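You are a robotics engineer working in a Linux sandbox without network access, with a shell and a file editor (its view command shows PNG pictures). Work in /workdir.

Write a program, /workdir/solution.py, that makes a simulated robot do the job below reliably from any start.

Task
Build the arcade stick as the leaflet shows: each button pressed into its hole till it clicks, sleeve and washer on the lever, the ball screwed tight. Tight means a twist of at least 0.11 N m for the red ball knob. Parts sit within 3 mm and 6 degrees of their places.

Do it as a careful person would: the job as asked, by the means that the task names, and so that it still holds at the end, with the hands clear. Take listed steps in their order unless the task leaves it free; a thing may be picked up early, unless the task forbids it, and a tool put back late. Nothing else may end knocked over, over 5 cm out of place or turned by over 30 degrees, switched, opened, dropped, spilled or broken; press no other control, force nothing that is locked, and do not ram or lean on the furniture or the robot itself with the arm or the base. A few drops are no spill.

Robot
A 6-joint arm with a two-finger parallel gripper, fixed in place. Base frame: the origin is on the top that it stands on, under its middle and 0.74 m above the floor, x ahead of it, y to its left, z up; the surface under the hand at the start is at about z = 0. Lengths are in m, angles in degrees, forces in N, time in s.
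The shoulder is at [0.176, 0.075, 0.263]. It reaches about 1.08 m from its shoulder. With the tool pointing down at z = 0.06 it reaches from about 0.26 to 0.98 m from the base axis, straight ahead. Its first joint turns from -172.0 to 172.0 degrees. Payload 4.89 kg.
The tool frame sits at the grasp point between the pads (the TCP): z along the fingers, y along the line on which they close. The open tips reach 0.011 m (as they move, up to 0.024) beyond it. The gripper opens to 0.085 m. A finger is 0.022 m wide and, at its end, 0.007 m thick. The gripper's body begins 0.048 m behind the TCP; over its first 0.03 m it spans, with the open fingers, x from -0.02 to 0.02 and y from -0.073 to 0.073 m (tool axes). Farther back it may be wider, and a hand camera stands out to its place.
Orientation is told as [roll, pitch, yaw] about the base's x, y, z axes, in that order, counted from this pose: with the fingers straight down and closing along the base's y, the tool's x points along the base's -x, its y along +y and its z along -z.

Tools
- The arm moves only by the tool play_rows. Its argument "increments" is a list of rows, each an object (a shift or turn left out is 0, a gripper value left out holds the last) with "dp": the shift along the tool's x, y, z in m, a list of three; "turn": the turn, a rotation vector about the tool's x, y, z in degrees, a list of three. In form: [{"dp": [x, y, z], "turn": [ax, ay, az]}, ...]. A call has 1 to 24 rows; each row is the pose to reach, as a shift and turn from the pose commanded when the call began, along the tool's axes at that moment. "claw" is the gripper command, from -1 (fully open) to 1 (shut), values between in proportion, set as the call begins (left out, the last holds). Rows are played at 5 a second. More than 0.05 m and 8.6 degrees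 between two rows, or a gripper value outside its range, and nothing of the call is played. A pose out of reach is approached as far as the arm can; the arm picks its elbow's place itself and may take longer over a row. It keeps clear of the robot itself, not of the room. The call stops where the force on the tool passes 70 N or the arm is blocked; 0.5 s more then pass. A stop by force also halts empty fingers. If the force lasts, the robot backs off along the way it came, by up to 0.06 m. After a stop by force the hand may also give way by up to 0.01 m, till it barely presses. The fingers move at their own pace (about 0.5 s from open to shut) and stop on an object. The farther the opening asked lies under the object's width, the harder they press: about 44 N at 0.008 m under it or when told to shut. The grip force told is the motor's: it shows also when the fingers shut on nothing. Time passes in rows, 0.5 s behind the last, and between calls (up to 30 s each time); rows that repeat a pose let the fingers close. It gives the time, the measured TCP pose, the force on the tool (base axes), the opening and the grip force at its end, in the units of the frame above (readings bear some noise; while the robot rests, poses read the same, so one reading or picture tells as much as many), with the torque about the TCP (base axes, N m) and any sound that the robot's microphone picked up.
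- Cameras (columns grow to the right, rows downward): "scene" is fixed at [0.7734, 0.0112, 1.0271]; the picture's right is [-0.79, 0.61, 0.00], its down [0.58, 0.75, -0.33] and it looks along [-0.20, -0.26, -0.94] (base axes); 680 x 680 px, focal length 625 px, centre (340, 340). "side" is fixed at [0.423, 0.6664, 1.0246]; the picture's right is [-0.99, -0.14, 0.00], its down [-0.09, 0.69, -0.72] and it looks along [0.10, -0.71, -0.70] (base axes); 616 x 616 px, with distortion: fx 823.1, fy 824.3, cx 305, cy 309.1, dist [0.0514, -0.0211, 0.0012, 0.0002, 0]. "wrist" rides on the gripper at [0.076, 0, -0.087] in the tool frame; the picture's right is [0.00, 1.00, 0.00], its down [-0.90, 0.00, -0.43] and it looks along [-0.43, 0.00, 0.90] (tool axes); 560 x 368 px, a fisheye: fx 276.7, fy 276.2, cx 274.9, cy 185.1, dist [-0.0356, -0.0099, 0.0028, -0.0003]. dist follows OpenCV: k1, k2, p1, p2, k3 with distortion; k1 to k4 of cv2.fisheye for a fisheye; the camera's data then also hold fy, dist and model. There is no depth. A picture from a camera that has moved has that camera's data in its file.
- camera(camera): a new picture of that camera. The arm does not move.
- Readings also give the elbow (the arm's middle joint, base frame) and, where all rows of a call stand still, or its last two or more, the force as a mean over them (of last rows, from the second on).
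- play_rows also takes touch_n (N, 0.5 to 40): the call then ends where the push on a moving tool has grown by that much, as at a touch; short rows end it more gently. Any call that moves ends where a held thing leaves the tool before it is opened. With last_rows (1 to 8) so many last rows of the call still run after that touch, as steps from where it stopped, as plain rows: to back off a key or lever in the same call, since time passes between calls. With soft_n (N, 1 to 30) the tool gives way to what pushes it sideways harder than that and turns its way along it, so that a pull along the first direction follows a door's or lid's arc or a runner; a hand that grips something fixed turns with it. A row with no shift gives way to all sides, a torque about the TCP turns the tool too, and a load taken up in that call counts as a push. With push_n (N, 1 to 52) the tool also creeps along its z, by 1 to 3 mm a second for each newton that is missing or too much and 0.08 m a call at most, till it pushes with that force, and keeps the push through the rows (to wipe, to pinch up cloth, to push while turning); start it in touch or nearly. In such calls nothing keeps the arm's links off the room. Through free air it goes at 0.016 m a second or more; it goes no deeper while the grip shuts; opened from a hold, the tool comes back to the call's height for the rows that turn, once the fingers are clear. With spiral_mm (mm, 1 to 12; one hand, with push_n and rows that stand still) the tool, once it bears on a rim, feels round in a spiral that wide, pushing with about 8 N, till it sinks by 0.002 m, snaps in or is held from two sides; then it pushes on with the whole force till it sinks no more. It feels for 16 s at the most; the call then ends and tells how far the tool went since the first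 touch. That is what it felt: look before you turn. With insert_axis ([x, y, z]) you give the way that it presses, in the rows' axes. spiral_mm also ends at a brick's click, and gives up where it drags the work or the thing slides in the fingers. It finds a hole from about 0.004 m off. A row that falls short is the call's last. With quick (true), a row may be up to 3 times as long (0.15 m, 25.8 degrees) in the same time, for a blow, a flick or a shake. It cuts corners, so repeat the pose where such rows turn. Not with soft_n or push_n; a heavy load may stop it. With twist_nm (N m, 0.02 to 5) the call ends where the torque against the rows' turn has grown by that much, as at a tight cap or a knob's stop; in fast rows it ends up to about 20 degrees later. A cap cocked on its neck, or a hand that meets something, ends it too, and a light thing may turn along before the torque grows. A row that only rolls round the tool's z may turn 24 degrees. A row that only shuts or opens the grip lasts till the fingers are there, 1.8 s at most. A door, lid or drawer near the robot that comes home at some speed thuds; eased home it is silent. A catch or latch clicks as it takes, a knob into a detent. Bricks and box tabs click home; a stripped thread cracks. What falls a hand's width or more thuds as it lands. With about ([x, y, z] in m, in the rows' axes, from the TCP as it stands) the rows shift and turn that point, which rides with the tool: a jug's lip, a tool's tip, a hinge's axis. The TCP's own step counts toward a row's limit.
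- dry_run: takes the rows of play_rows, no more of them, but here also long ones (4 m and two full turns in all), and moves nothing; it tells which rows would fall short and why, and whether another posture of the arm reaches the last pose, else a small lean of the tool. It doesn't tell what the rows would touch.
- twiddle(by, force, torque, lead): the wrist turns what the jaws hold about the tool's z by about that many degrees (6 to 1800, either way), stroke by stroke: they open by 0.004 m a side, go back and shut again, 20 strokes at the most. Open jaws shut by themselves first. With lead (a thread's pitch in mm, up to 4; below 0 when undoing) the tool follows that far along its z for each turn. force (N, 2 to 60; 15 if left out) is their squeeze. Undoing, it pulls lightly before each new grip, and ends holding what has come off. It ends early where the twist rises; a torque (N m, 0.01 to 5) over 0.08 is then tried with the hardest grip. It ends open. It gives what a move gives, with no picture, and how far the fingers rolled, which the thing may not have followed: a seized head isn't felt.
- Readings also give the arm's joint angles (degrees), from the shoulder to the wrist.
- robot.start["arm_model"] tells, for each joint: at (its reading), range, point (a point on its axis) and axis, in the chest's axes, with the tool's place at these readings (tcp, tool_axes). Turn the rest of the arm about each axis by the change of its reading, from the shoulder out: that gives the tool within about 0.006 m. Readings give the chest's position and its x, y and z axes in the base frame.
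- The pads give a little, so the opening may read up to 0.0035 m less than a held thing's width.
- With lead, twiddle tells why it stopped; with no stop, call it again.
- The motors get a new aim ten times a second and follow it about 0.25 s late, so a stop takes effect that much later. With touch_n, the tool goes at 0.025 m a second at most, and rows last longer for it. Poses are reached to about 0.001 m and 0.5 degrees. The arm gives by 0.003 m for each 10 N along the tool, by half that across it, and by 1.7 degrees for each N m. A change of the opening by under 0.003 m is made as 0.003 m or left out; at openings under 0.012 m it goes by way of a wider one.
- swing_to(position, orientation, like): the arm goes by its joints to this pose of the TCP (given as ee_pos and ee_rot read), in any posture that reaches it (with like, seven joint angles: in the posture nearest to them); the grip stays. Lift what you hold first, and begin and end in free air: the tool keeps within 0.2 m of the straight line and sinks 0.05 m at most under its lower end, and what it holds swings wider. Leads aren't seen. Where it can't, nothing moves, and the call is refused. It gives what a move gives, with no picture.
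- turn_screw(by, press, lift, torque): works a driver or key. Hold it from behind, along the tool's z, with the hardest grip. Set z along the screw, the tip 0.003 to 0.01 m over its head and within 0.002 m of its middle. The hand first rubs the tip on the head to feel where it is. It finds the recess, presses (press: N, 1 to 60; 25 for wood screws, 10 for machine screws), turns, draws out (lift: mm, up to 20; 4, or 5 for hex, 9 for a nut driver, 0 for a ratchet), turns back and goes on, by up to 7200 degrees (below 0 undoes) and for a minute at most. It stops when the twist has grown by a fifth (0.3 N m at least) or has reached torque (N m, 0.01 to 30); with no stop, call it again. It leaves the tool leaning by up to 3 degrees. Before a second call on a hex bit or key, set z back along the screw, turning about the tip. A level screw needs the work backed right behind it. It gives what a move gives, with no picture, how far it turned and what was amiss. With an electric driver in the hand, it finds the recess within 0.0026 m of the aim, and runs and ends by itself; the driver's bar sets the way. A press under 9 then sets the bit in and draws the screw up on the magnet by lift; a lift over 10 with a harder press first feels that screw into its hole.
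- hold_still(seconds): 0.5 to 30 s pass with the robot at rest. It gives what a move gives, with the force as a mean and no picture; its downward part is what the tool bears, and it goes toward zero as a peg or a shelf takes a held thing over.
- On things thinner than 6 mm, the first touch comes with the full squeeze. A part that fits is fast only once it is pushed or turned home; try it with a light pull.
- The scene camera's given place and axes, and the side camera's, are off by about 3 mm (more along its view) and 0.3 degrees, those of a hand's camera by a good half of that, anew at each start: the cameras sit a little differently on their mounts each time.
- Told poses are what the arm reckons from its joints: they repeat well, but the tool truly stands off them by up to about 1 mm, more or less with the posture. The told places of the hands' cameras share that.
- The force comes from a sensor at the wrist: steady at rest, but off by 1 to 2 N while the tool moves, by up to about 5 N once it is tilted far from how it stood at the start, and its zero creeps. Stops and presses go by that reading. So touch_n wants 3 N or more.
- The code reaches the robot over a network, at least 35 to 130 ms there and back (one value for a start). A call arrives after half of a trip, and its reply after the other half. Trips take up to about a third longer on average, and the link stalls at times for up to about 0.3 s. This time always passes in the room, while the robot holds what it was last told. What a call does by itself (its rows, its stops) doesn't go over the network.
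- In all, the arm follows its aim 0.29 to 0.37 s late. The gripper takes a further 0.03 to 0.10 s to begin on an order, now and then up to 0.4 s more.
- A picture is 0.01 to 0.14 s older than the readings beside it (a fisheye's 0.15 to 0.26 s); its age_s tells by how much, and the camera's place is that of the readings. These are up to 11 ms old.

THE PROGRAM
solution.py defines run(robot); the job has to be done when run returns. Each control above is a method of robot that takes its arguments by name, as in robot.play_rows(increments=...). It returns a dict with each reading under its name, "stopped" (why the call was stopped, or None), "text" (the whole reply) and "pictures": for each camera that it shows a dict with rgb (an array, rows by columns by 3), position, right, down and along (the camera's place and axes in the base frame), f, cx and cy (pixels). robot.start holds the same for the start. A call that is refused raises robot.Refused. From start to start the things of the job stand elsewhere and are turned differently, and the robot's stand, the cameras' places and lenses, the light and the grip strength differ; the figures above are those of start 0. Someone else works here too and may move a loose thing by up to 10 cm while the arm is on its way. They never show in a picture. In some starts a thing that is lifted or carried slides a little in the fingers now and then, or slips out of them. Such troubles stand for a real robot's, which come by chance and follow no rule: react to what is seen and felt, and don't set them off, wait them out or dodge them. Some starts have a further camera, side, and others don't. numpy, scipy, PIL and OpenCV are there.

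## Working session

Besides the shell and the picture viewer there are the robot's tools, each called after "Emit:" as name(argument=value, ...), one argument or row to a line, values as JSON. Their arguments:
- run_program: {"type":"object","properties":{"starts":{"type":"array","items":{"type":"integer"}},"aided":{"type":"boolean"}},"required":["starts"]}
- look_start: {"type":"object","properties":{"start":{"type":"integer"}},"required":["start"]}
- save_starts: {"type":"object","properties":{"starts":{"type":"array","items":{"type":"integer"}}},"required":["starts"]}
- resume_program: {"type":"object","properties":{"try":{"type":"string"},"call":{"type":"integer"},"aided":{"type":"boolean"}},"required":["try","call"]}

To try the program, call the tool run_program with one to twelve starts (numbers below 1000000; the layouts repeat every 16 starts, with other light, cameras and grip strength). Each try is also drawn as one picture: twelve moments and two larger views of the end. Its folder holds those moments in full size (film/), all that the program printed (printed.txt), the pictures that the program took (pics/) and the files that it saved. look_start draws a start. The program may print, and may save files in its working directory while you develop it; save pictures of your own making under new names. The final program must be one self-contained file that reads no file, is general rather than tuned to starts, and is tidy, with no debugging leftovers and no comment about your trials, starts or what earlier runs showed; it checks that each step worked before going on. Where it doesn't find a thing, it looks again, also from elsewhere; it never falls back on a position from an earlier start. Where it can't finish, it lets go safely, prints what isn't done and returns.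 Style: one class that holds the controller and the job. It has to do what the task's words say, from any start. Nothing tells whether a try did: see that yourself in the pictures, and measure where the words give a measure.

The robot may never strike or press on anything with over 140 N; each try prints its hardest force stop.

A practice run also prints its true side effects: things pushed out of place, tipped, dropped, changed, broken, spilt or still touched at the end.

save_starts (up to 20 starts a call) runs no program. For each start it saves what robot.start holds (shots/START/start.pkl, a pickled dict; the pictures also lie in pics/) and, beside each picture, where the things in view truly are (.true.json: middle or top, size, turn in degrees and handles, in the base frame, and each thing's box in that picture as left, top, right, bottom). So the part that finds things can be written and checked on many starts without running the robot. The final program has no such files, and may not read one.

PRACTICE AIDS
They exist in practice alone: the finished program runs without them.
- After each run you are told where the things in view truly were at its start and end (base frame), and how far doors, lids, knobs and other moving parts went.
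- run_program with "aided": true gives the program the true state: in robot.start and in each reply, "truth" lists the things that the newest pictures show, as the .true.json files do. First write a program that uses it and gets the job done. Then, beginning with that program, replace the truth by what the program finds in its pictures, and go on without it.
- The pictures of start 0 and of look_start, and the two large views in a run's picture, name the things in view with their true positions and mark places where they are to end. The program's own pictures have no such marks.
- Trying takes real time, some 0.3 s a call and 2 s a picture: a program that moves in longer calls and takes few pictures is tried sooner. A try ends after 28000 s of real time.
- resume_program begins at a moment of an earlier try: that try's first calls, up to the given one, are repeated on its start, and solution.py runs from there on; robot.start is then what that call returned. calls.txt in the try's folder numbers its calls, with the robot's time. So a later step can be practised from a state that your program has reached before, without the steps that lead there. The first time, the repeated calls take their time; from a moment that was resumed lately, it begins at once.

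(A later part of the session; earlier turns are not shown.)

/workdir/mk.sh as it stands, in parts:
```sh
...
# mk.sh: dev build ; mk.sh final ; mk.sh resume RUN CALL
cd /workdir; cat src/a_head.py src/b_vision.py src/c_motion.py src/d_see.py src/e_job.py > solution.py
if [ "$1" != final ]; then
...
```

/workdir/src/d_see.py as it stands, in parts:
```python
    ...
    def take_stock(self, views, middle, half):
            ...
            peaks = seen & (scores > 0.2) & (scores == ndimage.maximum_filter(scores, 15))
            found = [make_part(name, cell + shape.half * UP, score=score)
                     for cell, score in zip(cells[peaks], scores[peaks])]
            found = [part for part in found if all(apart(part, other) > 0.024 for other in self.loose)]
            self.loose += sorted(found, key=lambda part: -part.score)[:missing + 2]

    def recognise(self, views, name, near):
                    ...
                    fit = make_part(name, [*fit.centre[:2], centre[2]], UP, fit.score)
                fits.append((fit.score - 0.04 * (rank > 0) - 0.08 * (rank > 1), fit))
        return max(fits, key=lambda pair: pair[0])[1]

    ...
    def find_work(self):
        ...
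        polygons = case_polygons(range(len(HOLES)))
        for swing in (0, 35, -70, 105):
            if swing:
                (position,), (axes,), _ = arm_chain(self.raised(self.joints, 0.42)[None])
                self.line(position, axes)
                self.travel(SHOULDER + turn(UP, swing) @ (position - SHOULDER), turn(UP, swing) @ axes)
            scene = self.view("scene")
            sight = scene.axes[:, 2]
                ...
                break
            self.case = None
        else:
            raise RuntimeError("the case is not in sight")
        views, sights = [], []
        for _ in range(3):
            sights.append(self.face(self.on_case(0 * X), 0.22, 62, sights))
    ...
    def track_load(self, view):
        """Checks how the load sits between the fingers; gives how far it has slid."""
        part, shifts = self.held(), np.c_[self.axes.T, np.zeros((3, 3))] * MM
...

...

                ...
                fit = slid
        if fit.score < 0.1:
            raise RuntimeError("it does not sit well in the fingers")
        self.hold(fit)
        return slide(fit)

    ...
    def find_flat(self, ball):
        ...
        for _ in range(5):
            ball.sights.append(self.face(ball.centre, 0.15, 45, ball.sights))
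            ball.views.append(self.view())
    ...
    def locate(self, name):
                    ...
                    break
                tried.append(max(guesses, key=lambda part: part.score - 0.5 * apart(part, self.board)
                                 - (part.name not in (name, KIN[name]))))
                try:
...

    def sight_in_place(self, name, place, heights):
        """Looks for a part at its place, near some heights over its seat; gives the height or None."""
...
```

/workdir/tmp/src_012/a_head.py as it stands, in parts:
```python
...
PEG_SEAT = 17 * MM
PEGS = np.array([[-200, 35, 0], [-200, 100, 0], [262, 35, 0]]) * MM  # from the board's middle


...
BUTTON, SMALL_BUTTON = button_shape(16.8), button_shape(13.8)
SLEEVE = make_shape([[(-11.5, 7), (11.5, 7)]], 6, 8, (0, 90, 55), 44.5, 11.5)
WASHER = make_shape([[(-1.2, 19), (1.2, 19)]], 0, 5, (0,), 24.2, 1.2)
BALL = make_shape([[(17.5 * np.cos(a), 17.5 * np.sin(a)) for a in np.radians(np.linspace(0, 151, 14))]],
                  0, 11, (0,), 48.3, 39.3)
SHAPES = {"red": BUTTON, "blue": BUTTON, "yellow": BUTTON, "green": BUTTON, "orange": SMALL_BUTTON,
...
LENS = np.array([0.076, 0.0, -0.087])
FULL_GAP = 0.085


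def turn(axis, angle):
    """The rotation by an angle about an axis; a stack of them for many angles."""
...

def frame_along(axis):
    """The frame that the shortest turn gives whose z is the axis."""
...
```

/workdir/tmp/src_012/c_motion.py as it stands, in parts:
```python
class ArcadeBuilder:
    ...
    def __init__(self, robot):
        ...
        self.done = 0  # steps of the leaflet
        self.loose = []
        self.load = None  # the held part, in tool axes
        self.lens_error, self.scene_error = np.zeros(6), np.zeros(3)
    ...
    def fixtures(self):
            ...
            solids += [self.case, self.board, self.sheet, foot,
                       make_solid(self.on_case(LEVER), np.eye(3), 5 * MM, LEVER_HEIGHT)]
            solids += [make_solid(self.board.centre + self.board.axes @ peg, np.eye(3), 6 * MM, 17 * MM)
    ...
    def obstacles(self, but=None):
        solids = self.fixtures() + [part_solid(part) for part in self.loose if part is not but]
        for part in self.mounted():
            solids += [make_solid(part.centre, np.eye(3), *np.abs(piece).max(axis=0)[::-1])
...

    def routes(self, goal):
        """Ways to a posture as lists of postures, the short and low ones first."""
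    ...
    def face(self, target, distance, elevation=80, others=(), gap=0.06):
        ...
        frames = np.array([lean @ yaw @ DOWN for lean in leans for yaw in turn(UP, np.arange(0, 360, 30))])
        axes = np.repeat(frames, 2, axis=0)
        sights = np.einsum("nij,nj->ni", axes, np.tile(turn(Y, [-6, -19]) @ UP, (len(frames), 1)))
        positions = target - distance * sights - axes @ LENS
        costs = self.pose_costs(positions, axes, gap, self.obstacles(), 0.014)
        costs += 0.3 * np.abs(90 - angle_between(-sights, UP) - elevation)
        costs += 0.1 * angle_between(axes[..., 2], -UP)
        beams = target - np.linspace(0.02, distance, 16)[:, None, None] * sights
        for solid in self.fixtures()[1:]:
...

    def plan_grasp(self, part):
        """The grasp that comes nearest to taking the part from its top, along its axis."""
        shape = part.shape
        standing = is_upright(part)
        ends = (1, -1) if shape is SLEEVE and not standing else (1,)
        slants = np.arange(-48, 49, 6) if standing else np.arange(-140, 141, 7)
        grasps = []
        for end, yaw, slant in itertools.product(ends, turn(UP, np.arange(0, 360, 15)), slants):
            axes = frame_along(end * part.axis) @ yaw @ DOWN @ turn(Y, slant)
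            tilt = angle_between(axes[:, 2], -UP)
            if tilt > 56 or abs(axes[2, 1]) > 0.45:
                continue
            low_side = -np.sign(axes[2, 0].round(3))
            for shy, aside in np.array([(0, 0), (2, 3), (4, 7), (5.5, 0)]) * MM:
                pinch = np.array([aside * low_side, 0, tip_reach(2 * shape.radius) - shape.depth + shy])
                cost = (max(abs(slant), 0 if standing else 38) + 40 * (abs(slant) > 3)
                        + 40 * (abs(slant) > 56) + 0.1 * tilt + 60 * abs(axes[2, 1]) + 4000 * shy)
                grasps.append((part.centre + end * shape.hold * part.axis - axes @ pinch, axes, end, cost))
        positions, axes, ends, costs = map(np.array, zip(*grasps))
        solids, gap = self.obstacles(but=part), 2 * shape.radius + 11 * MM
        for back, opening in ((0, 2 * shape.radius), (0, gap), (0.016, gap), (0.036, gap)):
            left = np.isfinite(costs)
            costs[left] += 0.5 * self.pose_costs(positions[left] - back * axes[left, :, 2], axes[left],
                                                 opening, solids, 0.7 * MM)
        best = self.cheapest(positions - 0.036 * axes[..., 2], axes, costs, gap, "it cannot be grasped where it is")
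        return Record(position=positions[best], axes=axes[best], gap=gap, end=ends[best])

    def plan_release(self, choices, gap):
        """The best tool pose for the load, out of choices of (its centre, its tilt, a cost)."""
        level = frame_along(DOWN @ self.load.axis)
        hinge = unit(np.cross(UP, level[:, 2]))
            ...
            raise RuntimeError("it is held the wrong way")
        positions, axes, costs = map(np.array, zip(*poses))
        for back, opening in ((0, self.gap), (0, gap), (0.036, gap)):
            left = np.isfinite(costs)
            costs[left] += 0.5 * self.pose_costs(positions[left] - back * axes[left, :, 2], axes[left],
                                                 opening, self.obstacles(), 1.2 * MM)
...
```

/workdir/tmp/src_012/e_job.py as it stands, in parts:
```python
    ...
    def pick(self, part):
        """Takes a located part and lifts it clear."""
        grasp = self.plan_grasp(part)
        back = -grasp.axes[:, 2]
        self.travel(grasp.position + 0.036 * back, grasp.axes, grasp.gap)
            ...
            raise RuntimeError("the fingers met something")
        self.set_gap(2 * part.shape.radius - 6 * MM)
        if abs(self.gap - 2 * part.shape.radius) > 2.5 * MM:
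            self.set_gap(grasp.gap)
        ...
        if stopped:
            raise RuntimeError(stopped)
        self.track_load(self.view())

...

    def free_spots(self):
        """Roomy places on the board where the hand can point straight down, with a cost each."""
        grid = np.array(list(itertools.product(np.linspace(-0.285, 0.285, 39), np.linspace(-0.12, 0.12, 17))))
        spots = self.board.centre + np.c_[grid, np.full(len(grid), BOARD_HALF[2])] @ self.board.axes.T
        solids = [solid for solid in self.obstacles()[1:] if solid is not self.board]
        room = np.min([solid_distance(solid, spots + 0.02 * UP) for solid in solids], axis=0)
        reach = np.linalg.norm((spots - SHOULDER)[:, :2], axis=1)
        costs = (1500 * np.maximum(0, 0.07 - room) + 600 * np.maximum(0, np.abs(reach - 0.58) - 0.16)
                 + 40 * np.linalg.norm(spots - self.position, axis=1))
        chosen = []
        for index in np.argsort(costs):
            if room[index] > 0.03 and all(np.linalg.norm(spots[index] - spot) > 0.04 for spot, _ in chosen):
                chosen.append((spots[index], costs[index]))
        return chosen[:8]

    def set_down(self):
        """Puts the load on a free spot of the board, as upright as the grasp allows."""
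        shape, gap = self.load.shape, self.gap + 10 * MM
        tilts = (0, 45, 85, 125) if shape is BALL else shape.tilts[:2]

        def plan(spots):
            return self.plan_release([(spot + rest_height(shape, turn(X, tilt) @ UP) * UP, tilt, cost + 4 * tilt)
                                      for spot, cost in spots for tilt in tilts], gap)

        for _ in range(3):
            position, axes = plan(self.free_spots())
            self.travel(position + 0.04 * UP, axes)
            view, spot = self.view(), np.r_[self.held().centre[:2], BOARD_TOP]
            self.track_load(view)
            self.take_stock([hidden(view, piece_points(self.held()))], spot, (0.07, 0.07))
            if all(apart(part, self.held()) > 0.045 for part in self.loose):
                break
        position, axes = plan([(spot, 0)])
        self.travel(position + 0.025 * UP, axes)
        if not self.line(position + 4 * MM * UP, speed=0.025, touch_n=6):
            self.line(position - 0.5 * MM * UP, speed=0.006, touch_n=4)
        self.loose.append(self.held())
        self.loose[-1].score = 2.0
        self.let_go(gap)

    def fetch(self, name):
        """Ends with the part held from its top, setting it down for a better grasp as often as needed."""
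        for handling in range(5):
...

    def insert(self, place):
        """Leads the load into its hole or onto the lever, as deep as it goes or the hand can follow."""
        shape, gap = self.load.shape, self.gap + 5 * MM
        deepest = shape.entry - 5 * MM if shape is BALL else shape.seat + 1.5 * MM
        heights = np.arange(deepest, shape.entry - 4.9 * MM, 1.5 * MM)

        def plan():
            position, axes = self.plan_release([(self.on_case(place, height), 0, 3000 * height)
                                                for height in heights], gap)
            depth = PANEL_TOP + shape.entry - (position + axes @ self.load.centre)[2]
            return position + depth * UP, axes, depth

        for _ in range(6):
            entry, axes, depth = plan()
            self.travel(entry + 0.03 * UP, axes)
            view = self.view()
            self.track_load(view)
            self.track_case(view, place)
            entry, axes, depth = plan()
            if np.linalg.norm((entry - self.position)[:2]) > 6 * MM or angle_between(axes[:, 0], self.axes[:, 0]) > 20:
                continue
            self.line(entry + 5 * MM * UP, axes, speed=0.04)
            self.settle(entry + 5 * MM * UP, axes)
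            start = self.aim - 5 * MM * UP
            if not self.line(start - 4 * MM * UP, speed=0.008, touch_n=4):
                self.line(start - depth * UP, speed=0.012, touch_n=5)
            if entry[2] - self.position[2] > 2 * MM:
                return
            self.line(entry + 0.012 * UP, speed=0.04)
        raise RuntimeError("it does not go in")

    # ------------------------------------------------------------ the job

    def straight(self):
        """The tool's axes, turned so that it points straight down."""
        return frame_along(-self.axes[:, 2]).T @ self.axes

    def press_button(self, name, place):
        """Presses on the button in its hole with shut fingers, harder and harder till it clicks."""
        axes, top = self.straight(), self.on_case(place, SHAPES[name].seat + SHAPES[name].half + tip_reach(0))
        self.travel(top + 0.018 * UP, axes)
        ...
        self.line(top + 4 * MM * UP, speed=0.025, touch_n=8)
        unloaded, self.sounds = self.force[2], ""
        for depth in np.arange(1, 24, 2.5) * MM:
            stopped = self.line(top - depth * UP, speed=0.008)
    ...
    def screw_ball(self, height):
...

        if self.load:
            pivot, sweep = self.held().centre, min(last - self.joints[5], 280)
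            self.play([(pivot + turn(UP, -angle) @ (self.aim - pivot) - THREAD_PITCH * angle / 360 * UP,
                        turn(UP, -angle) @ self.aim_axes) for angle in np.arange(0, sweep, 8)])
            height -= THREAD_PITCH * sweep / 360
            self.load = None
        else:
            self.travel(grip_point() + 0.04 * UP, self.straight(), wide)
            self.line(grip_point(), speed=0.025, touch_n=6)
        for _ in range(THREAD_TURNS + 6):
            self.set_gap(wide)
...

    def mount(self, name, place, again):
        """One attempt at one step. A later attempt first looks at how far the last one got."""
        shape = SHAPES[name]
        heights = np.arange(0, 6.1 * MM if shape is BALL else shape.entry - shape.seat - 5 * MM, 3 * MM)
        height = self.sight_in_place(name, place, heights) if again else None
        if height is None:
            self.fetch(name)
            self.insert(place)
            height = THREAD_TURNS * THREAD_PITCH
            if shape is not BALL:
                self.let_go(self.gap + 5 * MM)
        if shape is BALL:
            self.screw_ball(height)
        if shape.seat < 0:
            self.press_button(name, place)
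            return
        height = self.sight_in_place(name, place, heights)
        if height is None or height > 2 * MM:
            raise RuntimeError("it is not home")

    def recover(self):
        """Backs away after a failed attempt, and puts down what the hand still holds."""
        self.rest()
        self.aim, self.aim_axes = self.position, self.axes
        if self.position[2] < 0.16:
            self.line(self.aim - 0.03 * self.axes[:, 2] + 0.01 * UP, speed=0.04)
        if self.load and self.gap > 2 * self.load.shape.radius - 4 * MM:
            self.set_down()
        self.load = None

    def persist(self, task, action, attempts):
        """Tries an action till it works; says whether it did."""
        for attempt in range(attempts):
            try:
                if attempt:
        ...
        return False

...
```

```bash
cd /workdir/dev; python3 - <<'E'
from ed import *
A,B,C,D,E='a_head.py','b_vision.py','c_motion.py','d_see.py','e_job.py'
sub(A,'''PEGS = np.array([[-200, 35, 0], [-200, 100, 0], [262, 35, 0]]) * MM  # from the board's middle
''','''# Told from the board's middle: its pegs, and the walls beside and behind the table.
PEGS = np.array([[-200, 35, 0], [-200, 100, 0], [262, 35, 0]]) * MM
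WALLS = [-0.665 * X, 0.4 * Y]
''')
sub(A,"SLEEVE = make_shape([[(-11.5, 7), (11.5, 7)]], 6, 8,","SLEEVE = make_shape([[(-11.5, 7), (11.5, 7)]], 8.5, 10.5,")
sub(A,"0, 5, (0,), 24.2, 1.2)","0, 5, (0, 14, 28), 24.2, 1.2)")
sub(A,"np.linspace(0, 151, 14))]],\n                  0, 11, (0,), 48.3, 39.3)","np.linspace(0, 153, 14))]],\n                  0, 11, (0,), 48.6, 39.8)")
sub(A,"FULL_GAP = 0.085\n","""FULL_GAP = 0.085
# Where the pads may take a part: how far behind their tips, and how far beside their middle.
PINCHES = np.array([(11, 0), (7.5, 3), (5, 3), (3, 7), (3, 8.5), (1.5, 0)]) * MM
""")
func(A,'make_part','''
def make_part(name, centre, axis=UP, score=0.0, doubtful=False):
    return Record(name=name, shape=SHAPES[name], centre=np.asarray(centre, float), axis=axis,
                  score=score, doubtful=doubtful)
''')
sub(A,'''def frame_along(axis):''','''def bearing(vector):
    return np.degrees(np.arctan2(vector[1], vector[0]))


def frame_along(axis):''')
sub(C,"        self.loose = []\n","        self.walls, self.loose = [], []\n")
sub(C,'''        solids = self.fixtures() + [part_solid(part) for part in self.loose if part is not but]
''','''        solids = self.fixtures() + self.walls
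        solids += [part_solid(part) for part in self.loose if part is not but and not part.doubtful]
''')
sub(C,"np.eye(3), 5 * MM, LEVER_HEIGHT)","np.eye(3), 3 * MM, LEVER_HEIGHT)")
func(C,'plan_grasp','''
    def plan_grasp(self, part):
        """The grasp that comes nearest to taking the part from its top, along its axis."""
        shape, standing, tip = part.shape, is_upright(part), tip_reach(2 * part.shape.radius)
        sink = max(0, self.floor(part.centre) + 3 * MM - part.centre[2]) if shape is WASHER else 0
        ends = (1, -1) if shape is SLEEVE and not standing else (1,)
        slants = np.arange(-48, 49, 6) if standing else np.arange(-140, 141, 7)
        slanted, grasps = DOWN @ turn(Y, slants), []
        for end, yaw in itertools.product(ends, turn(UP, np.arange(0, 360, 15))):
            top = end * part.axis
            for slant, axes in zip(np.abs(slants), frame_along(top) @ yaw @ slanted):
                tilt = angle_between(axes[:, 2], -UP)
                for depth, aside in PINCHES if tilt < 56 and abs(axes[2, 1]) < 0.45 else ():
                    depth = min(depth, shape.depth)
                    offset = shape.hold * top - axes @ [-aside * np.sign(axes[2, 0].round(3)), 0, tip - depth]
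                    lowest = (offset + tip * axes[:, 2]) @ top - 0.011 * abs(axes[:, 0] @ top)
                    can_stand = slant <= 56 and lowest + rest_height(shape, UP) > 2.5 * MM
                    cost = (max(slant, 0 if standing else 38) + 40 * (slant > 3) + 0.1 * tilt
                            + 60 * (slant > 3 and not can_stand) + 60 * abs(axes[2, 1])
                            + 4000 * (shape.depth - depth) + 500 * aside)
                    grasps.append((part.centre + offset + sink * UP, axes, end, cost))
        positions, axes, ends, costs = map(np.array, zip(*grasps))
        solids, gap = self.obstacles(but=part), 2 * shape.radius + 11 * MM
        for back, opening in ((0, 2 * shape.radius), (0, gap), (0.016, gap), (0.036, gap)):
            left = np.isfinite(costs)
            costs[left] += 0.5 * self.pose_costs(positions[left] - back * axes[left, :, 2], axes[left],
                                                 opening, solids, 0.7 * MM)
        best = self.cheapest(positions - 0.036 * axes[..., 2], axes, costs, gap, "it cannot be grasped there")
        return Record(position=positions[best], axes=axes[best], gap=gap, end=ends[best], sink=sink)
''')
sub(C,'''    def plan_release(self, choices, gap):
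        """The best tool pose for the load, out of choices of (its centre, its tilt, a cost)."""''',
'''    def plan_release(self, choices, gap, to_screw=False):
        """The best tool pose for the load, out of choices of (its centre, its tilt, a cost)."""''')
sub(C,'''        positions, axes, costs = map(np.array, zip(*poses))
''','''        positions, axes, costs = map(np.array, zip(*poses))
        if to_screw:
            costs += 0.2 * np.nan_to_num(np.abs(solve_arm(positions, axes)[:, 5] + 135))
''')
# seeing
sub(D,'''            found = [make_part(name, cell + shape.half * UP, score=score)
                     for cell, score in zip(cells[peaks], scores[peaks])]
''','''            doubtful = on_panel & (scores < (0.45 if name in HUES else 2))
            found = [make_part(name, cell + shape.half * UP, UP, score, doubt)
                     for cell, score, doubt in zip(cells[peaks], scores[peaks], doubtful[peaks])]
''')
sub(D,'''        for swing in (0, 35, -70, 105):
            if swing:
                (position,), (axes,), _ = arm_chain(self.raised(self.joints, 0.42)[None])
                self.line(position, axes)
                self.travel(SHOULDER + turn(UP, swing) @ (position - SHOULDER), turn(UP, swing) @ axes)
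            scene''','''        for aside in (35, -35, 0):
            scene''')
sub(D,'''            self.case = None
        else:''','''            self.case = None
            self.rise(0.42)
            swing = turn(UP, bearing(middle - SHOULDER) + aside - bearing(self.position - SHOULDER))
            self.travel(SHOULDER + swing @ (self.position - SHOULDER), swing @ self.axes)
        else:''')
sub(D,'''        views, sights = [], []
        for _ in range(3):''','''        self.walls = [make_solid(self.board.centre + self.board.axes @ (wall + 3 * unit(wall)),
                                 self.board.axes, 3, 3, 3) for wall in WALLS]
        views, sights = [], []
        for _ in range(3):''')
sub(C,'''    def routes(self, goal):''','''    def rise(self, height):
        (position,), (axes,), _ = arm_chain(self.raised(self.joints, height)[None])
        self.line(position, axes)

    def routes(self, goal):''')
sub(D,'''        if fit.score < 0.1:
            raise RuntimeError("it does not sit well in the fingers")
        self.hold(fit)
        return slide(fit)''','''        self.hold(fit)
        return fit.score > 0.1 and (slide(fit) < 2 * MM or part.shape is WASHER)''')
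sub(D,'"""Checks how the load sits between the fingers; gives how far it has slid."""','"""Measures how the load sits between the fingers; says whether it can be mounted like that."""')
sub(D,'''                fits.append((fit.score - 0.04''','''                fit.score -= 0.1 * np.clip(abs(fit.centre[2] - centre[2]) / MM - 2, 0, 1) * (rank == 1)
                fits.append((fit.score - 0.04''')
sub(D,'''                tried.append(max(guesses, key=lambda part: part.score - 0.5 * apart(part, self.board)
                                 - (part.name not in (name, KIN[name]))))''',
'''                tried.append(max(guesses, key=lambda part: part.score - apart(part, self.case)
                                 - 0.3 * part.doubtful - (part.name not in (name, KIN[name]))))''')
func(D,'sight_in_place','''
    def sight_in_place(self, name, place):
        """Looks for a part at its place; gives it and its height over its seat, or None twice."""
        shape, sights, views = SHAPES[name], [], []
        for _ in range(2):
            sights.append(self.face(self.on_case(place, shape.seat + 0.01), 0.17, 52, sights))
            views.append(self.view())
        self.track_case(views[-1], place)
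        seat = self.on_case(place, shape.seat)
        fit = max((fit_part(views, make_part(name, seat + height * UP), np.eye(6)[:3] * 2 * MM, (4, 3, 2))
                   for height in np.arange(0, shape.entry - shape.seat, 2.8 * MM)), key=lambda part: part.score)
        offset, colour = fit.centre - seat, np.mean([colour_share(view, fit) for view in views])
        print("      in place", fit.score, colour, offset)
        if fit.score > 0.24 and colour > 0.3 and np.linalg.norm(offset[:2]) < 3 * MM + 0.15 * offset[2]:
            return fit, offset[2]
        return None, None
''')
# job
sub(E,'''"""Takes a located part and lifts it clear."""
        grasp = self.plan_grasp(part)
''','''"""Takes a located part and lifts it clear; says whether it sits as it was grasped."""
        try:
            grasp = self.plan_grasp(part)
        except RuntimeError:
            self.loose = [other for other in self.loose if other.score > 0.35]
            grasp = self.plan_grasp(part)
''')
sub(E,'''        self.set_gap(2 * part.shape.radius - 6 * MM)
''','''        if grasp.sink:
            self.set_gap(2 * part.shape.radius + 4 * MM)
            self.line(self.aim - (grasp.sink + MM) * UP, speed=0.002, touch_n=3)
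        self.set_gap(2 * part.shape.radius - 6 * MM)
''')
sub(E,'''            raise RuntimeError(stopped)
        self.track_load(self.view())''','''            raise RuntimeError(stopped)
        return self.track_load(self.view())''')
func(E,'free_spots','''
    def free_spots(self):
        """Level, roomy places on the board and before it, with a cost each."""
        grid = itertools.product(np.arange(-0.3, 0.301, 0.015), np.arange(-0.255, 0.121, 0.015), [0])
        spots = self.board.centre + np.array(list(grid)) @ self.board.axes.T
        spots[:, 2] = self.floor(spots)
        level = np.ptp(self.floor(spots[:, None] + circle(0.035, 8)), axis=1) == 0
        reach = np.linalg.norm((spots - SHOULDER)[:, :2], axis=1)
        costs = 600 * np.maximum(0, np.abs(reach - 0.58) - 0.16) + 40 * np.linalg.norm(spots - self.position, axis=1)
        for solid in self.obstacles()[1:]:
            if solid is not self.board:
                room = solid_distance(solid, spots + 0.015 * UP)
                level &= room > 0.03
                costs += 900 * np.maximum(0, (0.11 if solid.half.max() > 0.05 else 0.07) - room)
        chosen = []
        for index in np.argsort(costs):
            if level[index] and all(np.linalg.norm(spots[index] - spot) > 0.045 for spot, _ in chosen):
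                chosen.append((spots[index], costs[index]))
        return chosen[:8]
''')
func(E,'set_down','''
    def set_down(self):
        """Puts the load on a free spot, as upright as the grasp allows."""
        shape, gap = self.load.shape, self.gap + 10 * MM
        ways = [(tilt, 0, 4 * tilt) for tilt in ((0, 12, 45, 85, 125) if shape is BALL else shape.tilts[:2])]
        ways += [(0, 2 * MM, 200), (angle_between(self.load.axis, -UP), 8 * MM, 2000)]

        def plan(spots):
            return self.plan_release([(spot + (rest_height(shape, turn(X, tilt) @ UP) + above) * UP, tilt, cost + extra)
                                      for spot, cost in spots for tilt, above, extra in ways], gap)

        for _ in range(3):
            position, axes = plan(self.free_spots())
            self.travel(position + 0.04 * UP, axes)
            view, spot = self.view(), np.r_[self.held().centre[:2], self.floor(self.held().centre)]
            if not self.track_load(view):
                position, axes = plan([(spot, 0)])
            self.take_stock([hidden(view, piece_points(self.held()))], spot, (0.07, 0.07))
            if all(apart(part, self.held()) > 0.045 for part in self.loose):
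                break
        self.travel(position + 0.025 * UP, axes)
        if not self.line(position + 6 * MM * UP, speed=0.025, touch_n=6):
            self.line(position - 6 * MM * UP, speed=0.005, touch_n=3)
        self.loose.append(self.held())
        self.loose[-1].score = 2.0
        self.let_go(gap)
''')
func(E,'fetch','''
    def bring(self, name, place):
        """Brings a part to its place, setting it down for a better grasp as often as needed."""
        for handling in range(7):
            part = self.locate(name)
            sure = part.shape is not BALL or self.find_flat(part) or handling > 0
            if self.pick(part) and sure and angle_between(self.load.axis, -UP) < 10 and self.insert(place):
                return
            self.set_down()
        raise RuntimeError("it does not go in")
''')
func(E,'insert','''
    def insert(self, place):
        """Leads the load into its hole or onto the lever, as deep as it goes; says whether it went in."""
        shape, gap = self.load.shape, self.gap + 5 * MM
        deepest = shape.entry - 5 * MM if shape is BALL else shape.seat + 1.5 * MM
        heights = np.arange(deepest, shape.entry - 4.9 * MM, 1.5 * MM)

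        def plan():
            position, axes = self.plan_release([(self.on_case(place, height), 0, 3000 * height)
                                                for height in heights], gap, shape is BALL)
            depth = PANEL_TOP + shape.entry - (position + axes @ self.load.centre)[2]
            return position + depth * UP, axes, depth

        for aside in np.array([0, 0, 1.3, -1.3, 2.6, -2.6]) * MM:
            entry, axes, depth = plan()
            self.travel(entry + 0.03 * UP, axes)
            view = self.view()
            if not self.track_load(view):
                return False
            self.track_case(view, place)
            entry, axes, depth = plan()
            if np.hypot(*(entry - self.position)[:2]) > 6 * MM or angle_between(axes[:, 0], self.axes[:, 0]) > 20:
                continue
            entry += aside * axes[:, 0]
            if not self.line(entry + 5 * MM * UP, axes, speed=0.025, touch_n=8):
                self.settle(entry + 5 * MM * UP, axes)
                start, unloaded = self.aim - 5 * MM * UP, self.force[2]
                if not self.line(start - 4 * MM * UP, speed=0.008, touch_n=4):
                    self.line(start - depth * UP, speed=0.012, touch_n=5)
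                sunk = entry[2] - self.position[2]
                if sunk > -0.5 * MM and self.start_thread(unloaded) if shape is BALL else sunk > 2.5 * MM:
                    return True
            self.line(entry + 0.014 * UP, speed=0.04)
        return False

    def start_thread(self, unloaded):
        """Gives the ball its first turn on the lever; says whether it then withstands a light pull."""
        pivot, sweep = self.held().centre, min(JOINT_HIGH[5] - 12 - self.joints[5], 300)
        self.play([(pivot + turn(UP, -angle) @ (self.aim - pivot) - (0.5 * MM + THREAD_PITCH * angle / 360) * UP,
                    turn(UP, -angle) @ self.aim_axes) for angle in np.arange(0, sweep, 8)], twist_nm=0.3)
        seated = self.position
        self.line(seated + 2.5 * MM * UP, speed=0.005)
        self.rest()
        pull = unloaded - self.force[2]
        print("      pull", pull, sweep, self.position - seated)
        self.line(seated, speed=0.005)
        return pull > 2.5
''')
sub(E,'''        unloaded, self.sounds = self.force[2], ""
''','''        unloaded = self.force[2]
''')
sub(E,'''        if self.load:
            pivot, sweep = self.held().centre, min(last - self.joints[5], 280)
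            self.play([(pivot + turn(UP, -angle) @ (self.aim - pivot) - THREAD_PITCH * angle / 360 * UP,
                        turn(UP, -angle) @ self.aim_axes) for angle in np.arange(0, sweep, 8)])
            height -= THREAD_PITCH * sweep / 360
            self.load = None
        else:
            self.travel(grip_point() + 0.04 * UP, self.straight(), wide)
            self.line(grip_point(), speed=0.025, touch_n=6)
''','''        if not self.load:
            self.travel(grip_point() + 0.04 * UP, self.straight(), wide)
            self.line(grip_point(), speed=0.025, touch_n=6)
        self.load = None
''')
func(E,'mount','''
    def mount(self, name, place, again):
        """One attempt at one step. A later attempt first looks at how far the last one got."""
        shape = SHAPES[name]
        part, height = self.sight_in_place(name, place) if again else (None, None)
        if part and name in BORES and height > 2 * MM and not (self.pick(part) and self.insert(place)):
            raise RuntimeError("it does not go down the lever")
        if not part:
            self.sounds, height = "", (THREAD_TURNS - 1) * THREAD_PITCH
            self.bring(name, place)
        if shape is BALL:
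            self.screw_ball(height)
        elif self.load:
            self.let_go(self.gap + 5 * MM)
        if shape.seat < 0:
            self.press_button(name, place)
            return
        part, height = self.sight_in_place(name, place)
        if not part or height > 2 * MM:
            raise RuntimeError("it is not home")
''')
func(E,'recover','''
    def recover(self):
        """Backs away after a failed attempt; puts down what the hand holds, or looks where it fell."""
        self.rest()
        self.aim, self.aim_axes = self.position, self.axes
        if self.position[2] < 0.16:
            away = self.aim - 0.03 * self.axes[:, 2] + 0.01 * UP
            if self.line(away, speed=0.025, touch_n=7) and self.load:
                self.let_go(self.gap + 10 * MM)
        if self.load and self.gap > 2 * self.load.shape.radius - 4 * MM:
            self.set_down()
        elif self.load:
            self.load = None
            self.survey([((self.position - self.board.centre) @ self.board.axes)[:2]])

    def retire(self):
        """Leaves the hand empty and clear of the work."""
        try:
            self.recover()
        except RuntimeError:
            if self.load:
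                self.line(self.aim * [1, 1, 0], speed=0.008, touch_n=4)
                self.let_go(self.gap + 10 * MM)
        self.rise(0.25)
''')
sub(E,'''        self.persist("Letting go", lambda again: self.recover(), 2)
        (position,), (axes,), _ = arm_chain(self.raised(self.joints, 0.25)[None])
        self.line(position, axes)
''','''        self.persist("Letting go", lambda again: self.retire(), 2)
''')
E
cd ..
./mk.sh
```

```text
1480 solution.py
```

```bash
cd /workdir/dev; python3 - <<'E'
from ed import *
A,B,C,D,E='a_head.py','b_vision.py','c_motion.py','d_see.py','e_job.py'
sub(E,'''            if self.pick(part) and sure and angle_between(self.load.axis, -UP) < 10 and self.insert(place):
''','''            ready = sure and (is_upright(part) or part.shape is WASHER)
            if self.pick(part) and ready and angle_between(self.load.axis, -UP) < 10 and self.insert(place):
''')
sub(C,'''        axes = np.repeat(frames, 2, axis=0)
        sights = np.einsum("nij,nj->ni", axes, np.tile(turn(Y, [-6, -19]) @ UP, (len(frames), 1)))
''','''        axes, squints = np.repeat(frames, 3, axis=0), np.tile([6, 19, 30], len(frames))
        sights = np.einsum("nij,nj->ni", axes, turn(Y, -squints) @ UP)
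''')
sub(C,"        costs += 0.1 * angle_between(axes[..., 2], -UP)\n","        costs += 0.1 * angle_between(axes[..., 2], -UP) + 6 * (squints > 20) * (elevation > 30)\n")
sub(D,"self.face(ball.centre, 0.15, 45, ball.sights)","self.face(ball.centre, 0.16, 18, ball.sights)")
E
cat > scen_drop.py <<'E'

# ---- scenario: lever parts first, each let fall on the way
STEPS[:]=STEPS[10:]+STEPS[:10]
_insert=ArcadeBuilder.insert; _mount=ArcadeBuilder.mount; _left={'sleeve':2,'washer':1,'ball':2}
def insert(s,place):
    if not hasattr(s,'rng'): s.rng=np.random.default_rng(int(abs(s.robot.start['ee_pos'][0])*1e4))
    if _left[s.load.name]<=0: return _insert(s,place)
    _left[s.load.name]-=1
    for _ in range(200):
        u=s.rng.uniform(0,1); p=s.position*(1-u)+u*s.on_case(place)+s.rng.normal(0,.035,3); q=(p-s.case.centre)@s.case.axes
        if -.05<q[0]<.16 and abs(q[1])<.11: continue
        if s.load.name=='ball' and s.floor(p)>.02: continue
        p[2]=s.floor(p)+s.rng.uniform(.05,.065); R=turn(unit(s.rng.normal(size=3)*[1,1,0]),s.rng.uniform(25,50) if s.load.name!='washer' else 10)@s.axes
        if np.isfinite(s.pose_costs(p[None],R[None],.05,s.obstacles(),.012)[0]): break
    s.travel(p,R); g=s.gap; s.set_gap(g+.012); s.set_gap(g-.006)
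    raise RuntimeError('(test) let fall')
def mount(s,name,place,again):
    if s.done>=3: raise ValueError('scenario over')
    return _mount(s,name,place,again)
ArcadeBuilder.insert=insert; ArcadeBuilder.mount=mount
E
cd ..; ./mk.sh; cat dev/scen_drop.py >> solution.py; python3 -c "import solution"; cat dev/fake.py | head -30
```

```text
1481 solution.py
import sys,pickle,json,time,os
sys.path.insert(0,'/workdir'); os.chdir('/workdir/tmp')
from solution import *
class Fake:
    Refused=ValueError
    def __init__(s,n):
        s.start=pickle.load(open(f'../shots/{n}/start.pkl','rb')); th={}
        for c in s.start['pictures']:
            for t in json.load(open(f'../shots/{n}/pics/000_{c}.true.json'))['things']: th[(t['name'],tuple(t['centre']))]=t
        s.start['truth']=list(th.values()); s.p=np.array(s.start['ee_pos']); s.R=Rotation.from_euler('xyz',s.start['ee_rot'],degrees=True).as_matrix()@DOWN; s.g=.085; s.t=0
    def play_rows(s,increments,claw=None,**k):
        p0,R0=s.p,s.R
        for r in increments:
            p=p0+R0@r.get('dp',[0,0,0]); R=R0@Rotation.from_rotvec(r.get('turn',[0,0,0]),degrees=True).as_matrix()
            assert np.linalg.norm(p-s.p)<.05 and Rotation.from_matrix(R.T@s.R).magnitude()<.15
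            s.p,s.R=p,R; s.t+=.2
        if claw is not None: s.g=(1-claw)/2*.085
        s.t+=.6
        return dict(stopped=None,ee_pos=s.p,ee_rot=Rotation.from_matrix(s.R@DOWN).as_euler('xyz',degrees=True),finger_gap=s.g,wrist_force=[0,0,0],moment=[0,0,0],**{'joint angles':np.insert(solve_arm(s.p,s.R,-5),2,0)})
    def camera(s,**k): return {}
for n in map(int,sys.argv[1:]):
    f=Fake(n); run(f); print(n,round(f.t))
```

Emit:
run_program(
  starts=[21,7,9,4,8,13],
  aided=true,
)

```text
start 21: the program ran to its end; ended at 1195 s after 646 calls; force stops 0; side effects: none; picture: runs/013_start21/film.png
truly, at the start (base frame, m): lever sleeve middle [0.59, -0.367, 0.021], turned -95.0 degrees; dust washer middle [0.8, -0.29, 0.018], turned -180.0 degrees; red arcade button middle [0.318, -0.185, 0.025], turned 172.0 degrees; blue arcade button middle [0.849, -0.227, 0.025], turned 172.0 degrees; yellow arcade button middle [0.728, -0.013, 0.016], turned -62.0 degrees; green arcade button middle [0.374, -0.392, 0.025], turned -50.0 degrees; yellow arcade button middle [0.523, -0.34, 0.025], turned 79.0 degrees; green arcade button middle [0.901, -0.153, 0.025], turned -135.0 degrees; red arcade button middle [0.714, -0.404, 0.025], turned 158.0 degrees; blue arcade button middle [0.344, -0.035, 0.016], turned -62.0 degrees; small white arcade button middle [0.449, -0.353, 0.025], turned 130.0 degrees; small orange arcade button middle [0.89, -0.327, 0.025], turned 160.0 degrees; red ball knob middle [0.284, -0.255, 0.025], turned 133.0 degrees; arcade stick case middle [0.6, -0.205, 0.053], turned 180.0 degrees; arcade work board middle [0.6, -0.255, 0.011], turned 180.0 degrees; arcade stick leaflet middle [0.59, -0.538, 0.133], turned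 180.0 degrees
truly, at the end (base frame, m): lever sleeve middle [0.689, -0.199, 0.076], turned 89.0 degrees; dust washer middle [0.689, -0.199, 0.065], turned -179.0 degrees; red arcade button middle [0.318, -0.185, 0.025], turned 172.0 degrees; blue arcade button middle [0.849, -0.227, 0.025], turned 172.0 degrees; yellow arcade button middle [0.728, -0.013, 0.016], turned -62.0 degrees; green arcade button middle [0.374, -0.392, 0.025], turned -50.0 degrees; yellow arcade button middle [0.523, -0.34, 0.025], turned 79.0 degrees; green arcade button middle [0.901, -0.153, 0.025], turned -135.0 degrees; red arcade button middle [0.714, -0.404, 0.025], turned 158.0 degrees; blue arcade button middle [0.344, -0.035, 0.016], turned -62.0 degrees; small white arcade button middle [0.449, -0.353, 0.025], turned 130.0 degrees; small orange arcade button middle [0.89, -0.327, 0.025], turned 160.0 degrees; red ball knob middle [0.688, -0.199, 0.104], turned -129.0 degrees; arcade stick case middle [0.6, -0.205, 0.053], turned -180.0 degrees; arcade work board middle [0.6, -0.255, 0.011], turned 180.0 degrees; arcade stick leaflet middle [0.59, -0.538, 0.133], turned 180.0 degrees
Step 1 (sleeve): (test) let fall.
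Step 1 (sleeve): (test) let fall.
Step 2 (washer): (test) let fall.
Step 3 (ball): (test) let fall.
Step 3 (ball): (test) let fall.
Traceback (most recent call last):
ValueError: scenario over
done 3 calls 646 robot 1195s real 1101s cpu 135s

start 7: the program ran to its end; ended at 303 s after 151 calls; force stops 0; side effects: none; picture: runs/013_start7/film.png
truly, at the start (base frame, m): lever sleeve middle [0.794, -0.422, 0.007], turned 180.0 degrees; dust washer middle [0.8, -0.29, 0.018], turned -180.0 degrees; red arcade button middle [0.422, 0.002, 0.016], turned 89.0 degrees; blue arcade button middle [0.855, -0.441, 0.016], turned -16.0 degrees; yellow arcade button middle [0.785, 0.012, 0.016], turned 73.0 degrees; green arcade button middle [0.357, -0.322, 0.025], turned -15.0 degrees; yellow arcade button middle [0.548, -0.366, 0.025], turned -65.0 degrees; green arcade button middle [0.852, -0.019, 0.016], turned 110.0 degrees; red arcade button middle [0.746, -0.375, 0.025], turned -134.0 degrees; blue arcade button middle [0.304, -0.138, 0.025], turned 175.0 degrees; small white arcade button middle [0.603, -0.373, 0.025], turned 166.0 degrees; small orange arcade button middle [0.963, -0.34, 0.013], turned -120.0 degrees; red ball knob middle [0.176, -0.331, 0.016], turned -124.0 degrees; arcade stick leaflet middle [0.603, -0.536, 0.133], turned -179.0 degrees; arcade work board middle [0.6, -0.255, 0.011], turned -180.0 degrees; arcade stick case middle [0.6, -0.205, 0.053], turned -180.0 degrees
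truly, at the end (base frame, m): lever sleeve middle [0.794, -0.422, 0.007], turned 180.0 degrees; dust washer middle [0.8, -0.29, 0.018], turned 180.0 degrees; red arcade button middle [0.422, 0.002, 0.016], turned 89.0 degrees; blue arcade button middle [0.855, -0.441, 0.016], turned -16.0 degrees; yellow arcade button middle [0.785, 0.012, 0.016], turned 73.0 degrees; green arcade button middle [0.357, -0.322, 0.025], turned -15.0 degrees; yellow arcade button middle [0.548, -0.366, 0.025], turned -65.0 degrees; green arcade button middle [0.852, -0.019, 0.016], turned 110.0 degrees; red arcade button middle [0.746, -0.375, 0.025], turned -134.0 degrees; blue arcade button middle [0.304, -0.138, 0.025], turned 175.0 degrees; small white arcade button middle [0.603, -0.373, 0.025], turned 166.0 degrees; small orange arcade button middle [0.963, -0.34, 0.013], turned -120.0 degrees; red ball knob middle [0.176, -0.331, 0.016], turned -124.0 degrees; arcade stick leaflet middle [0.603, -0.536, 0.133], turned -179.0 degrees; arcade work board middle [0.6, -0.255, 0.011], turned 180.0 degrees; arcade stick case middle [0.6, -0.205, 0.053], turned 180.0 degrees
Step 1 (sleeve): it cannot be grasped there.
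Step 1 (sleeve): the fingers met something.
Step 1 (sleeve): the fingers met something.
Step 1 (sleeve): the fingers met something.
Step 1 (sleeve): the fingers met something.
Step 1 (sleeve): the fingers met something.
Step 1 (sleeve): the fingers met something.
Not done: sleeve, washer, ball, white, orange, red, blue, yellow, green, yellow, green, red, blue.
done 0 calls 151 robot 303s real 293s cpu 42s

start 9: the program ran to its end; ended at 839 s after 417 calls; force stops 0; side effects: none; picture: runs/013_start9/film.png
truly, at the start (base frame, m): lever sleeve middle [0.441, -0.259, 0.021], turned 150.0 degrees; dust washer middle [0.34, -0.25, 0.018], turned -90.0 degrees; red arcade button middle [0.103, -0.671, 0.016], turned 116.0 degrees; blue arcade button middle [0.427, -0.177, 0.025], turned -105.0 degrees; yellow arcade button middle [0.002, -0.232, 0.016], turned 31.0 degrees; green arcade button middle [0.423, -0.689, 0.025], turned 147.0 degrees; yellow arcade button middle [0.386, -0.57, 0.025], turned 1.0 degrees; green arcade button middle [0.246, -0.132, 0.025], turned -9.0 degrees; red arcade button middle [0.405, -0.331, 0.025], turned -120.0 degrees; blue arcade button middle [0.183, -0.808, 0.016], turned 62.0 degrees; small white arcade button middle [0.446, -0.49, 0.025], turned 34.0 degrees; small orange arcade button middle [0.287, -0.196, 0.025], turned -26.0 degrees; red ball knob middle [0.331, -0.877, 0.016], turned -1.0 degrees; arcade stick case middle [0.255, -0.45, 0.053], turned -90.0 degrees
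truly, at the end (base frame, m): lever sleeve middle [0.25, -0.362, 0.076], turned -85.0 degrees; dust washer middle [0.275, -0.308, 0.065], turned -105.0 degrees; red arcade button middle [0.103, -0.671, 0.016], turned 116.0 degrees; blue arcade button middle [0.427, -0.177, 0.025], turned -105.0 degrees; yellow arcade button middle [0.002, -0.232, 0.016], turned 31.0 degrees; green arcade button middle [0.423, -0.689, 0.025], turned 147.0 degrees; yellow arcade button middle [0.386, -0.57, 0.025], turned 1.0 degrees; green arcade button middle [0.246, -0.132, 0.025], turned -9.0 degrees; red arcade button middle [0.405, -0.331, 0.025], turned -120.0 degrees; blue arcade button middle [0.183, -0.808, 0.016], turned 62.0 degrees; small white arcade button middle [0.446, -0.49, 0.025], turned 34.0 degrees; small orange arcade button middle [0.287, -0.196, 0.025], turned -26.0 degrees; red ball knob middle [0.331, -0.877, 0.016], turned -1.0 degrees
One look is left out: there is no place to look from.
One look is left out: there is no place to look from.
One look is left out: there is no place to look from.
One look is left out: there is no place to look from.
One look is left out: there is no place to look from.
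One look is left out: there is no place to look from.
One look is left out: there is no place to look from.
Step 2 (washer): it is nowhere in sight.
Step 2 (washer): there is no place to look from.
Step 2 (washer): there is no place to look from.
Step 2 (washer): there is no place to look from.
Not done: washer, ball, white, orange, red, blue, yellow, green, yellow, green, red, blue.
done 1 calls 417 robot 839s real 883s cpu 242s

start 4: the program ran to its end; ended at 285 s after 142 calls; force stops 0; side effects: none; picture: runs/013_start4/film.png
truly, at the start (base frame, m): lever sleeve middle [0.111, -0.741, 0.021], turned -180.0 degrees; dust washer middle [0.209, -0.799, 0.018], turned 90.0 degrees; red arcade button middle [0.425, -0.409, 0.016], turned 138.0 degrees; blue arcade button middle [0.206, -0.851, 0.025], turned 72.0 degrees; yellow arcade button middle [0.351, -0.95, 0.016], turned 40.0 degrees; green arcade button middle [0.118, -0.297, 0.025], turned 80.0 degrees; yellow arcade button middle [0.284, -0.399, 0.025], turned -90.0 degrees; green arcade button middle [0.49, -0.882, 0.016], turned 84.0 degrees; red arcade button middle [0.284, -0.799, 0.025], turned -90.0 degrees; blue arcade button middle [0.354, -0.247, 0.016], turned -47.0 degrees; small white arcade button middle [0.097, -0.401, 0.025], turned 152.0 degrees; small orange arcade button middle [0.144, -0.869, 0.025], turned 5.0 degrees; red ball knob middle [0.271, -0.323, 0.025], turned -62.0 degrees
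truly, at the end (base frame, m): lever sleeve middle [0.13, -0.796, 0.016], turned 175.0 degrees; dust washer middle [0.209, -0.799, 0.018], turned 90.0 degrees; red arcade button middle [0.425, -0.409, 0.016], turned 138.0 degrees; blue arcade button middle [0.206, -0.851, 0.025], turned 72.0 degrees; yellow arcade button middle [0.351, -0.95, 0.016], turned 40.0 degrees; green arcade button middle [0.118, -0.297, 0.025], turned 80.0 degrees; yellow arcade button middle [0.284, -0.399, 0.025], turned -90.0 degrees; green arcade button middle [0.49, -0.882, 0.016], turned 84.0 degrees; red arcade button middle [0.284, -0.799, 0.025], turned -90.0 degrees; blue arcade button middle [0.354, -0.247, 0.016], turned -47.0 degrees; small white arcade button middle [0.097, -0.401, 0.025], turned 152.0 degrees; small orange arcade button middle [0.144, -0.869, 0.025], turned 5.0 degrees; red ball knob middle [0.271, -0.323, 0.025], turned -62.0 degrees; arcade stick leaflet middle [-0.037, -0.596, 0.133], turned 90.0 degrees; arcade stick case middle [0.294, -0.599, 0.053], turned 90.0 degrees; arcade work board middle [0.244, -0.599, 0.011], turned 90.0 degrees
Step 1 (sleeve): (test) let fall.
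Step 1 (sleeve): it cannot be grasped there.
Step 1 (sleeve): it cannot be grasped there.
Step 1 (sleeve): it cannot be grasped there.
Step 1 (sleeve): it cannot be grasped there.
Step 1 (sleeve): it cannot be grasped there.
Step 1 (sleeve): it cannot be grasped there.
Not done: sleeve, washer, ball, white, orange, red, blue, yellow, green, yellow, green, red, blue.
done 0 calls 142 robot 285s real 281s cpu 50s

start 8: the program ran to its end; ended at 1202 s after 672 calls; force stops 0; side effects: none; picture: runs/013_start8/film.png
truly, at the start (base frame, m): lever sleeve middle [0.633, -0.359, 0.021], turned 92.0 degrees; dust washer middle [0.8, -0.29, 0.018], turned -180.0 degrees; red arcade button middle [0.234, -0.109, 0.016], turned -40.0 degrees; blue arcade button middle [0.87, -0.215, 0.025], turned 0.0 degrees; yellow arcade button middle [0.92, -0.008, 0.016], turned 121.0 degrees; green arcade button middle [0.363, -0.364, 0.025], turned -30.0 degrees; yellow arcade button middle [0.462, -0.391, 0.025], turned 103.0 degrees; green arcade button middle [0.762, -0.042, 0.016], turned -99.0 degrees; red arcade button middle [0.8, -0.215, 0.025], turned 0.0 degrees; blue arcade button middle [0.426, 0.02, 0.016], turned 132.0 degrees; small white arcade button middle [0.414, -0.348, 0.025], turned -4.0 degrees; small orange arcade button middle [0.875, -0.428, 0.013], turned -38.0 degrees; red ball knob middle [0.19, -0.328, 0.017], turned 118.0 degrees; arcade stick leaflet middle [0.602, -0.535, 0.133], turned -179.0 degrees
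truly, at the end (base frame, m): lever sleeve middle [0.688, -0.199, 0.076], turned -162.0 degrees; dust washer middle [0.687, -0.199, 0.065], turned 179.0 degrees; red arcade button middle [0.234, -0.109, 0.016], turned -40.0 degrees; blue arcade button middle [0.87, -0.215, 0.025], turned 0.0 degrees; yellow arcade button middle [0.92, -0.008, 0.016], turned 121.0 degrees; green arcade button middle [0.363, -0.364, 0.025], turned -30.0 degrees; yellow arcade button middle [0.462, -0.391, 0.025], turned 103.0 degrees; green arcade button middle [0.762, -0.042, 0.016], turned -99.0 degrees; red arcade button middle [0.8, -0.215, 0.025], turned 0.0 degrees; blue arcade button middle [0.426, 0.02, 0.016], turned 132.0 degrees; small white arcade button middle [0.414, -0.348, 0.025], turned -4.0 degrees; small orange arcade button middle [0.875, -0.428, 0.013], turned -38.0 degrees; red ball knob middle [0.688, -0.2, 0.104], turned 102.0 degrees; arcade stick case middle [0.6, -0.205, 0.053], turned -180.0 degrees; arcade work board middle [0.6, -0.255, 0.011], turned -180.0 degrees; arcade stick leaflet middle [0.602, -0.535, 0.133], turned -179.0 degrees
Step 1 (sleeve): (test) let fall.
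Step 1 (sleeve): (test) let fall.
Step 1 (sleeve): it is not home.
Step 1 (sleeve): it is not home.
Step 1 (sleeve): it is not home.
Step 2 (washer): (test) let fall.
Step 3 (ball): (test) let fall.
Step 3 (ball): (test) let fall.
Traceback (most recent call last):
ValueError: scenario over
done 3 calls 672 robot 1202s real 1095s cpu 134s

start 13: the program ran to its end; ended at 998 s after 515 calls; force stops 0; side effects: none; picture: runs/013_start13/film.png
truly, at the start (base frame, m): lever sleeve middle [0.662, -0.303, 0.021], turned -141.0 degrees; dust washer middle [0.8, -0.19, 0.018], turned 180.0 degrees; red arcade button middle [0.282, -0.039, 0.025], turned 87.0 degrees; blue arcade button middle [0.884, -0.131, 0.025], turned 17.0 degrees; yellow arcade button middle [0.837, 0.035, 0.016], turned -11.0 degrees; green arcade button middle [0.366, -0.236, 0.025], turned 121.0 degrees; yellow arcade button middle [0.522, -0.303, 0.025], turned 19.0 degrees; green arcade button middle [0.939, 0.008, 0.016], turned -68.0 degrees; red arcade button middle [0.8, -0.115, 0.025], turned 0.0 degrees; blue arcade button middle [0.404, 0.081, 0.016], turned -10.0 degrees; small white arcade button middle [0.4, -0.185, 0.025], turned 0.0 degrees; small orange arcade button middle [0.836, -0.268, 0.025], turned 87.0 degrees; red ball knob middle [0.305, -0.21, 0.025], turned 178.0 degrees; arcade stick case middle [0.6, -0.105, 0.053], turned 180.0 degrees; arcade work board middle [0.6, -0.155, 0.011], turned 180.0 degrees; arcade stick leaflet middle [0.6, -0.435, 0.133], turned 180.0 degrees
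truly, at the end (base frame, m): lever sleeve middle [0.689, -0.1, 0.076], turned -164.0 degrees; dust washer middle [0.688, -0.1, 0.065], turned 180.0 degrees; red arcade button middle [0.282, -0.039, 0.025], turned 87.0 degrees; blue arcade button middle [0.884, -0.131, 0.025], turned 17.0 degrees; yellow arcade button middle [0.837, 0.035, 0.016], turned -11.0 degrees; green arcade button middle [0.366, -0.236, 0.025], turned 121.0 degrees; yellow arcade button middle [0.522, -0.303, 0.025], turned 19.0 degrees; green arcade button middle [0.939, 0.008, 0.016], turned -68.0 degrees; red arcade button middle [0.8, -0.115, 0.025], turned 0.0 degrees; blue arcade button middle [0.404, 0.081, 0.016], turned -10.0 degrees; small white arcade button middle [0.4, -0.185, 0.025], turned 0.0 degrees; small orange arcade button middle [0.836, -0.268, 0.025], turned 87.0 degrees; red ball knob middle [0.688, -0.1, 0.104], turned -65.0 degrees; arcade stick case middle [0.6, -0.105, 0.053], turned -180.0 degrees; arcade work board middle [0.6, -0.155, 0.011], turned 180.0 degrees; arcade stick leaflet middle [0.6, -0.435, 0.133], turned 180.0 degrees
Step 1 (sleeve): (test) let fall.
Step 1 (sleeve): (test) let fall.
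Step 2 (washer): it has moved.
Step 2 (washer): (test) let fall.
Step 3 (ball): (test) let fall.
Step 3 (ball): (test) let fall.
Traceback (most recent call last):
ValueError: scenario over
done 3 calls 515 robot 998s real 960s cpu 117s
```

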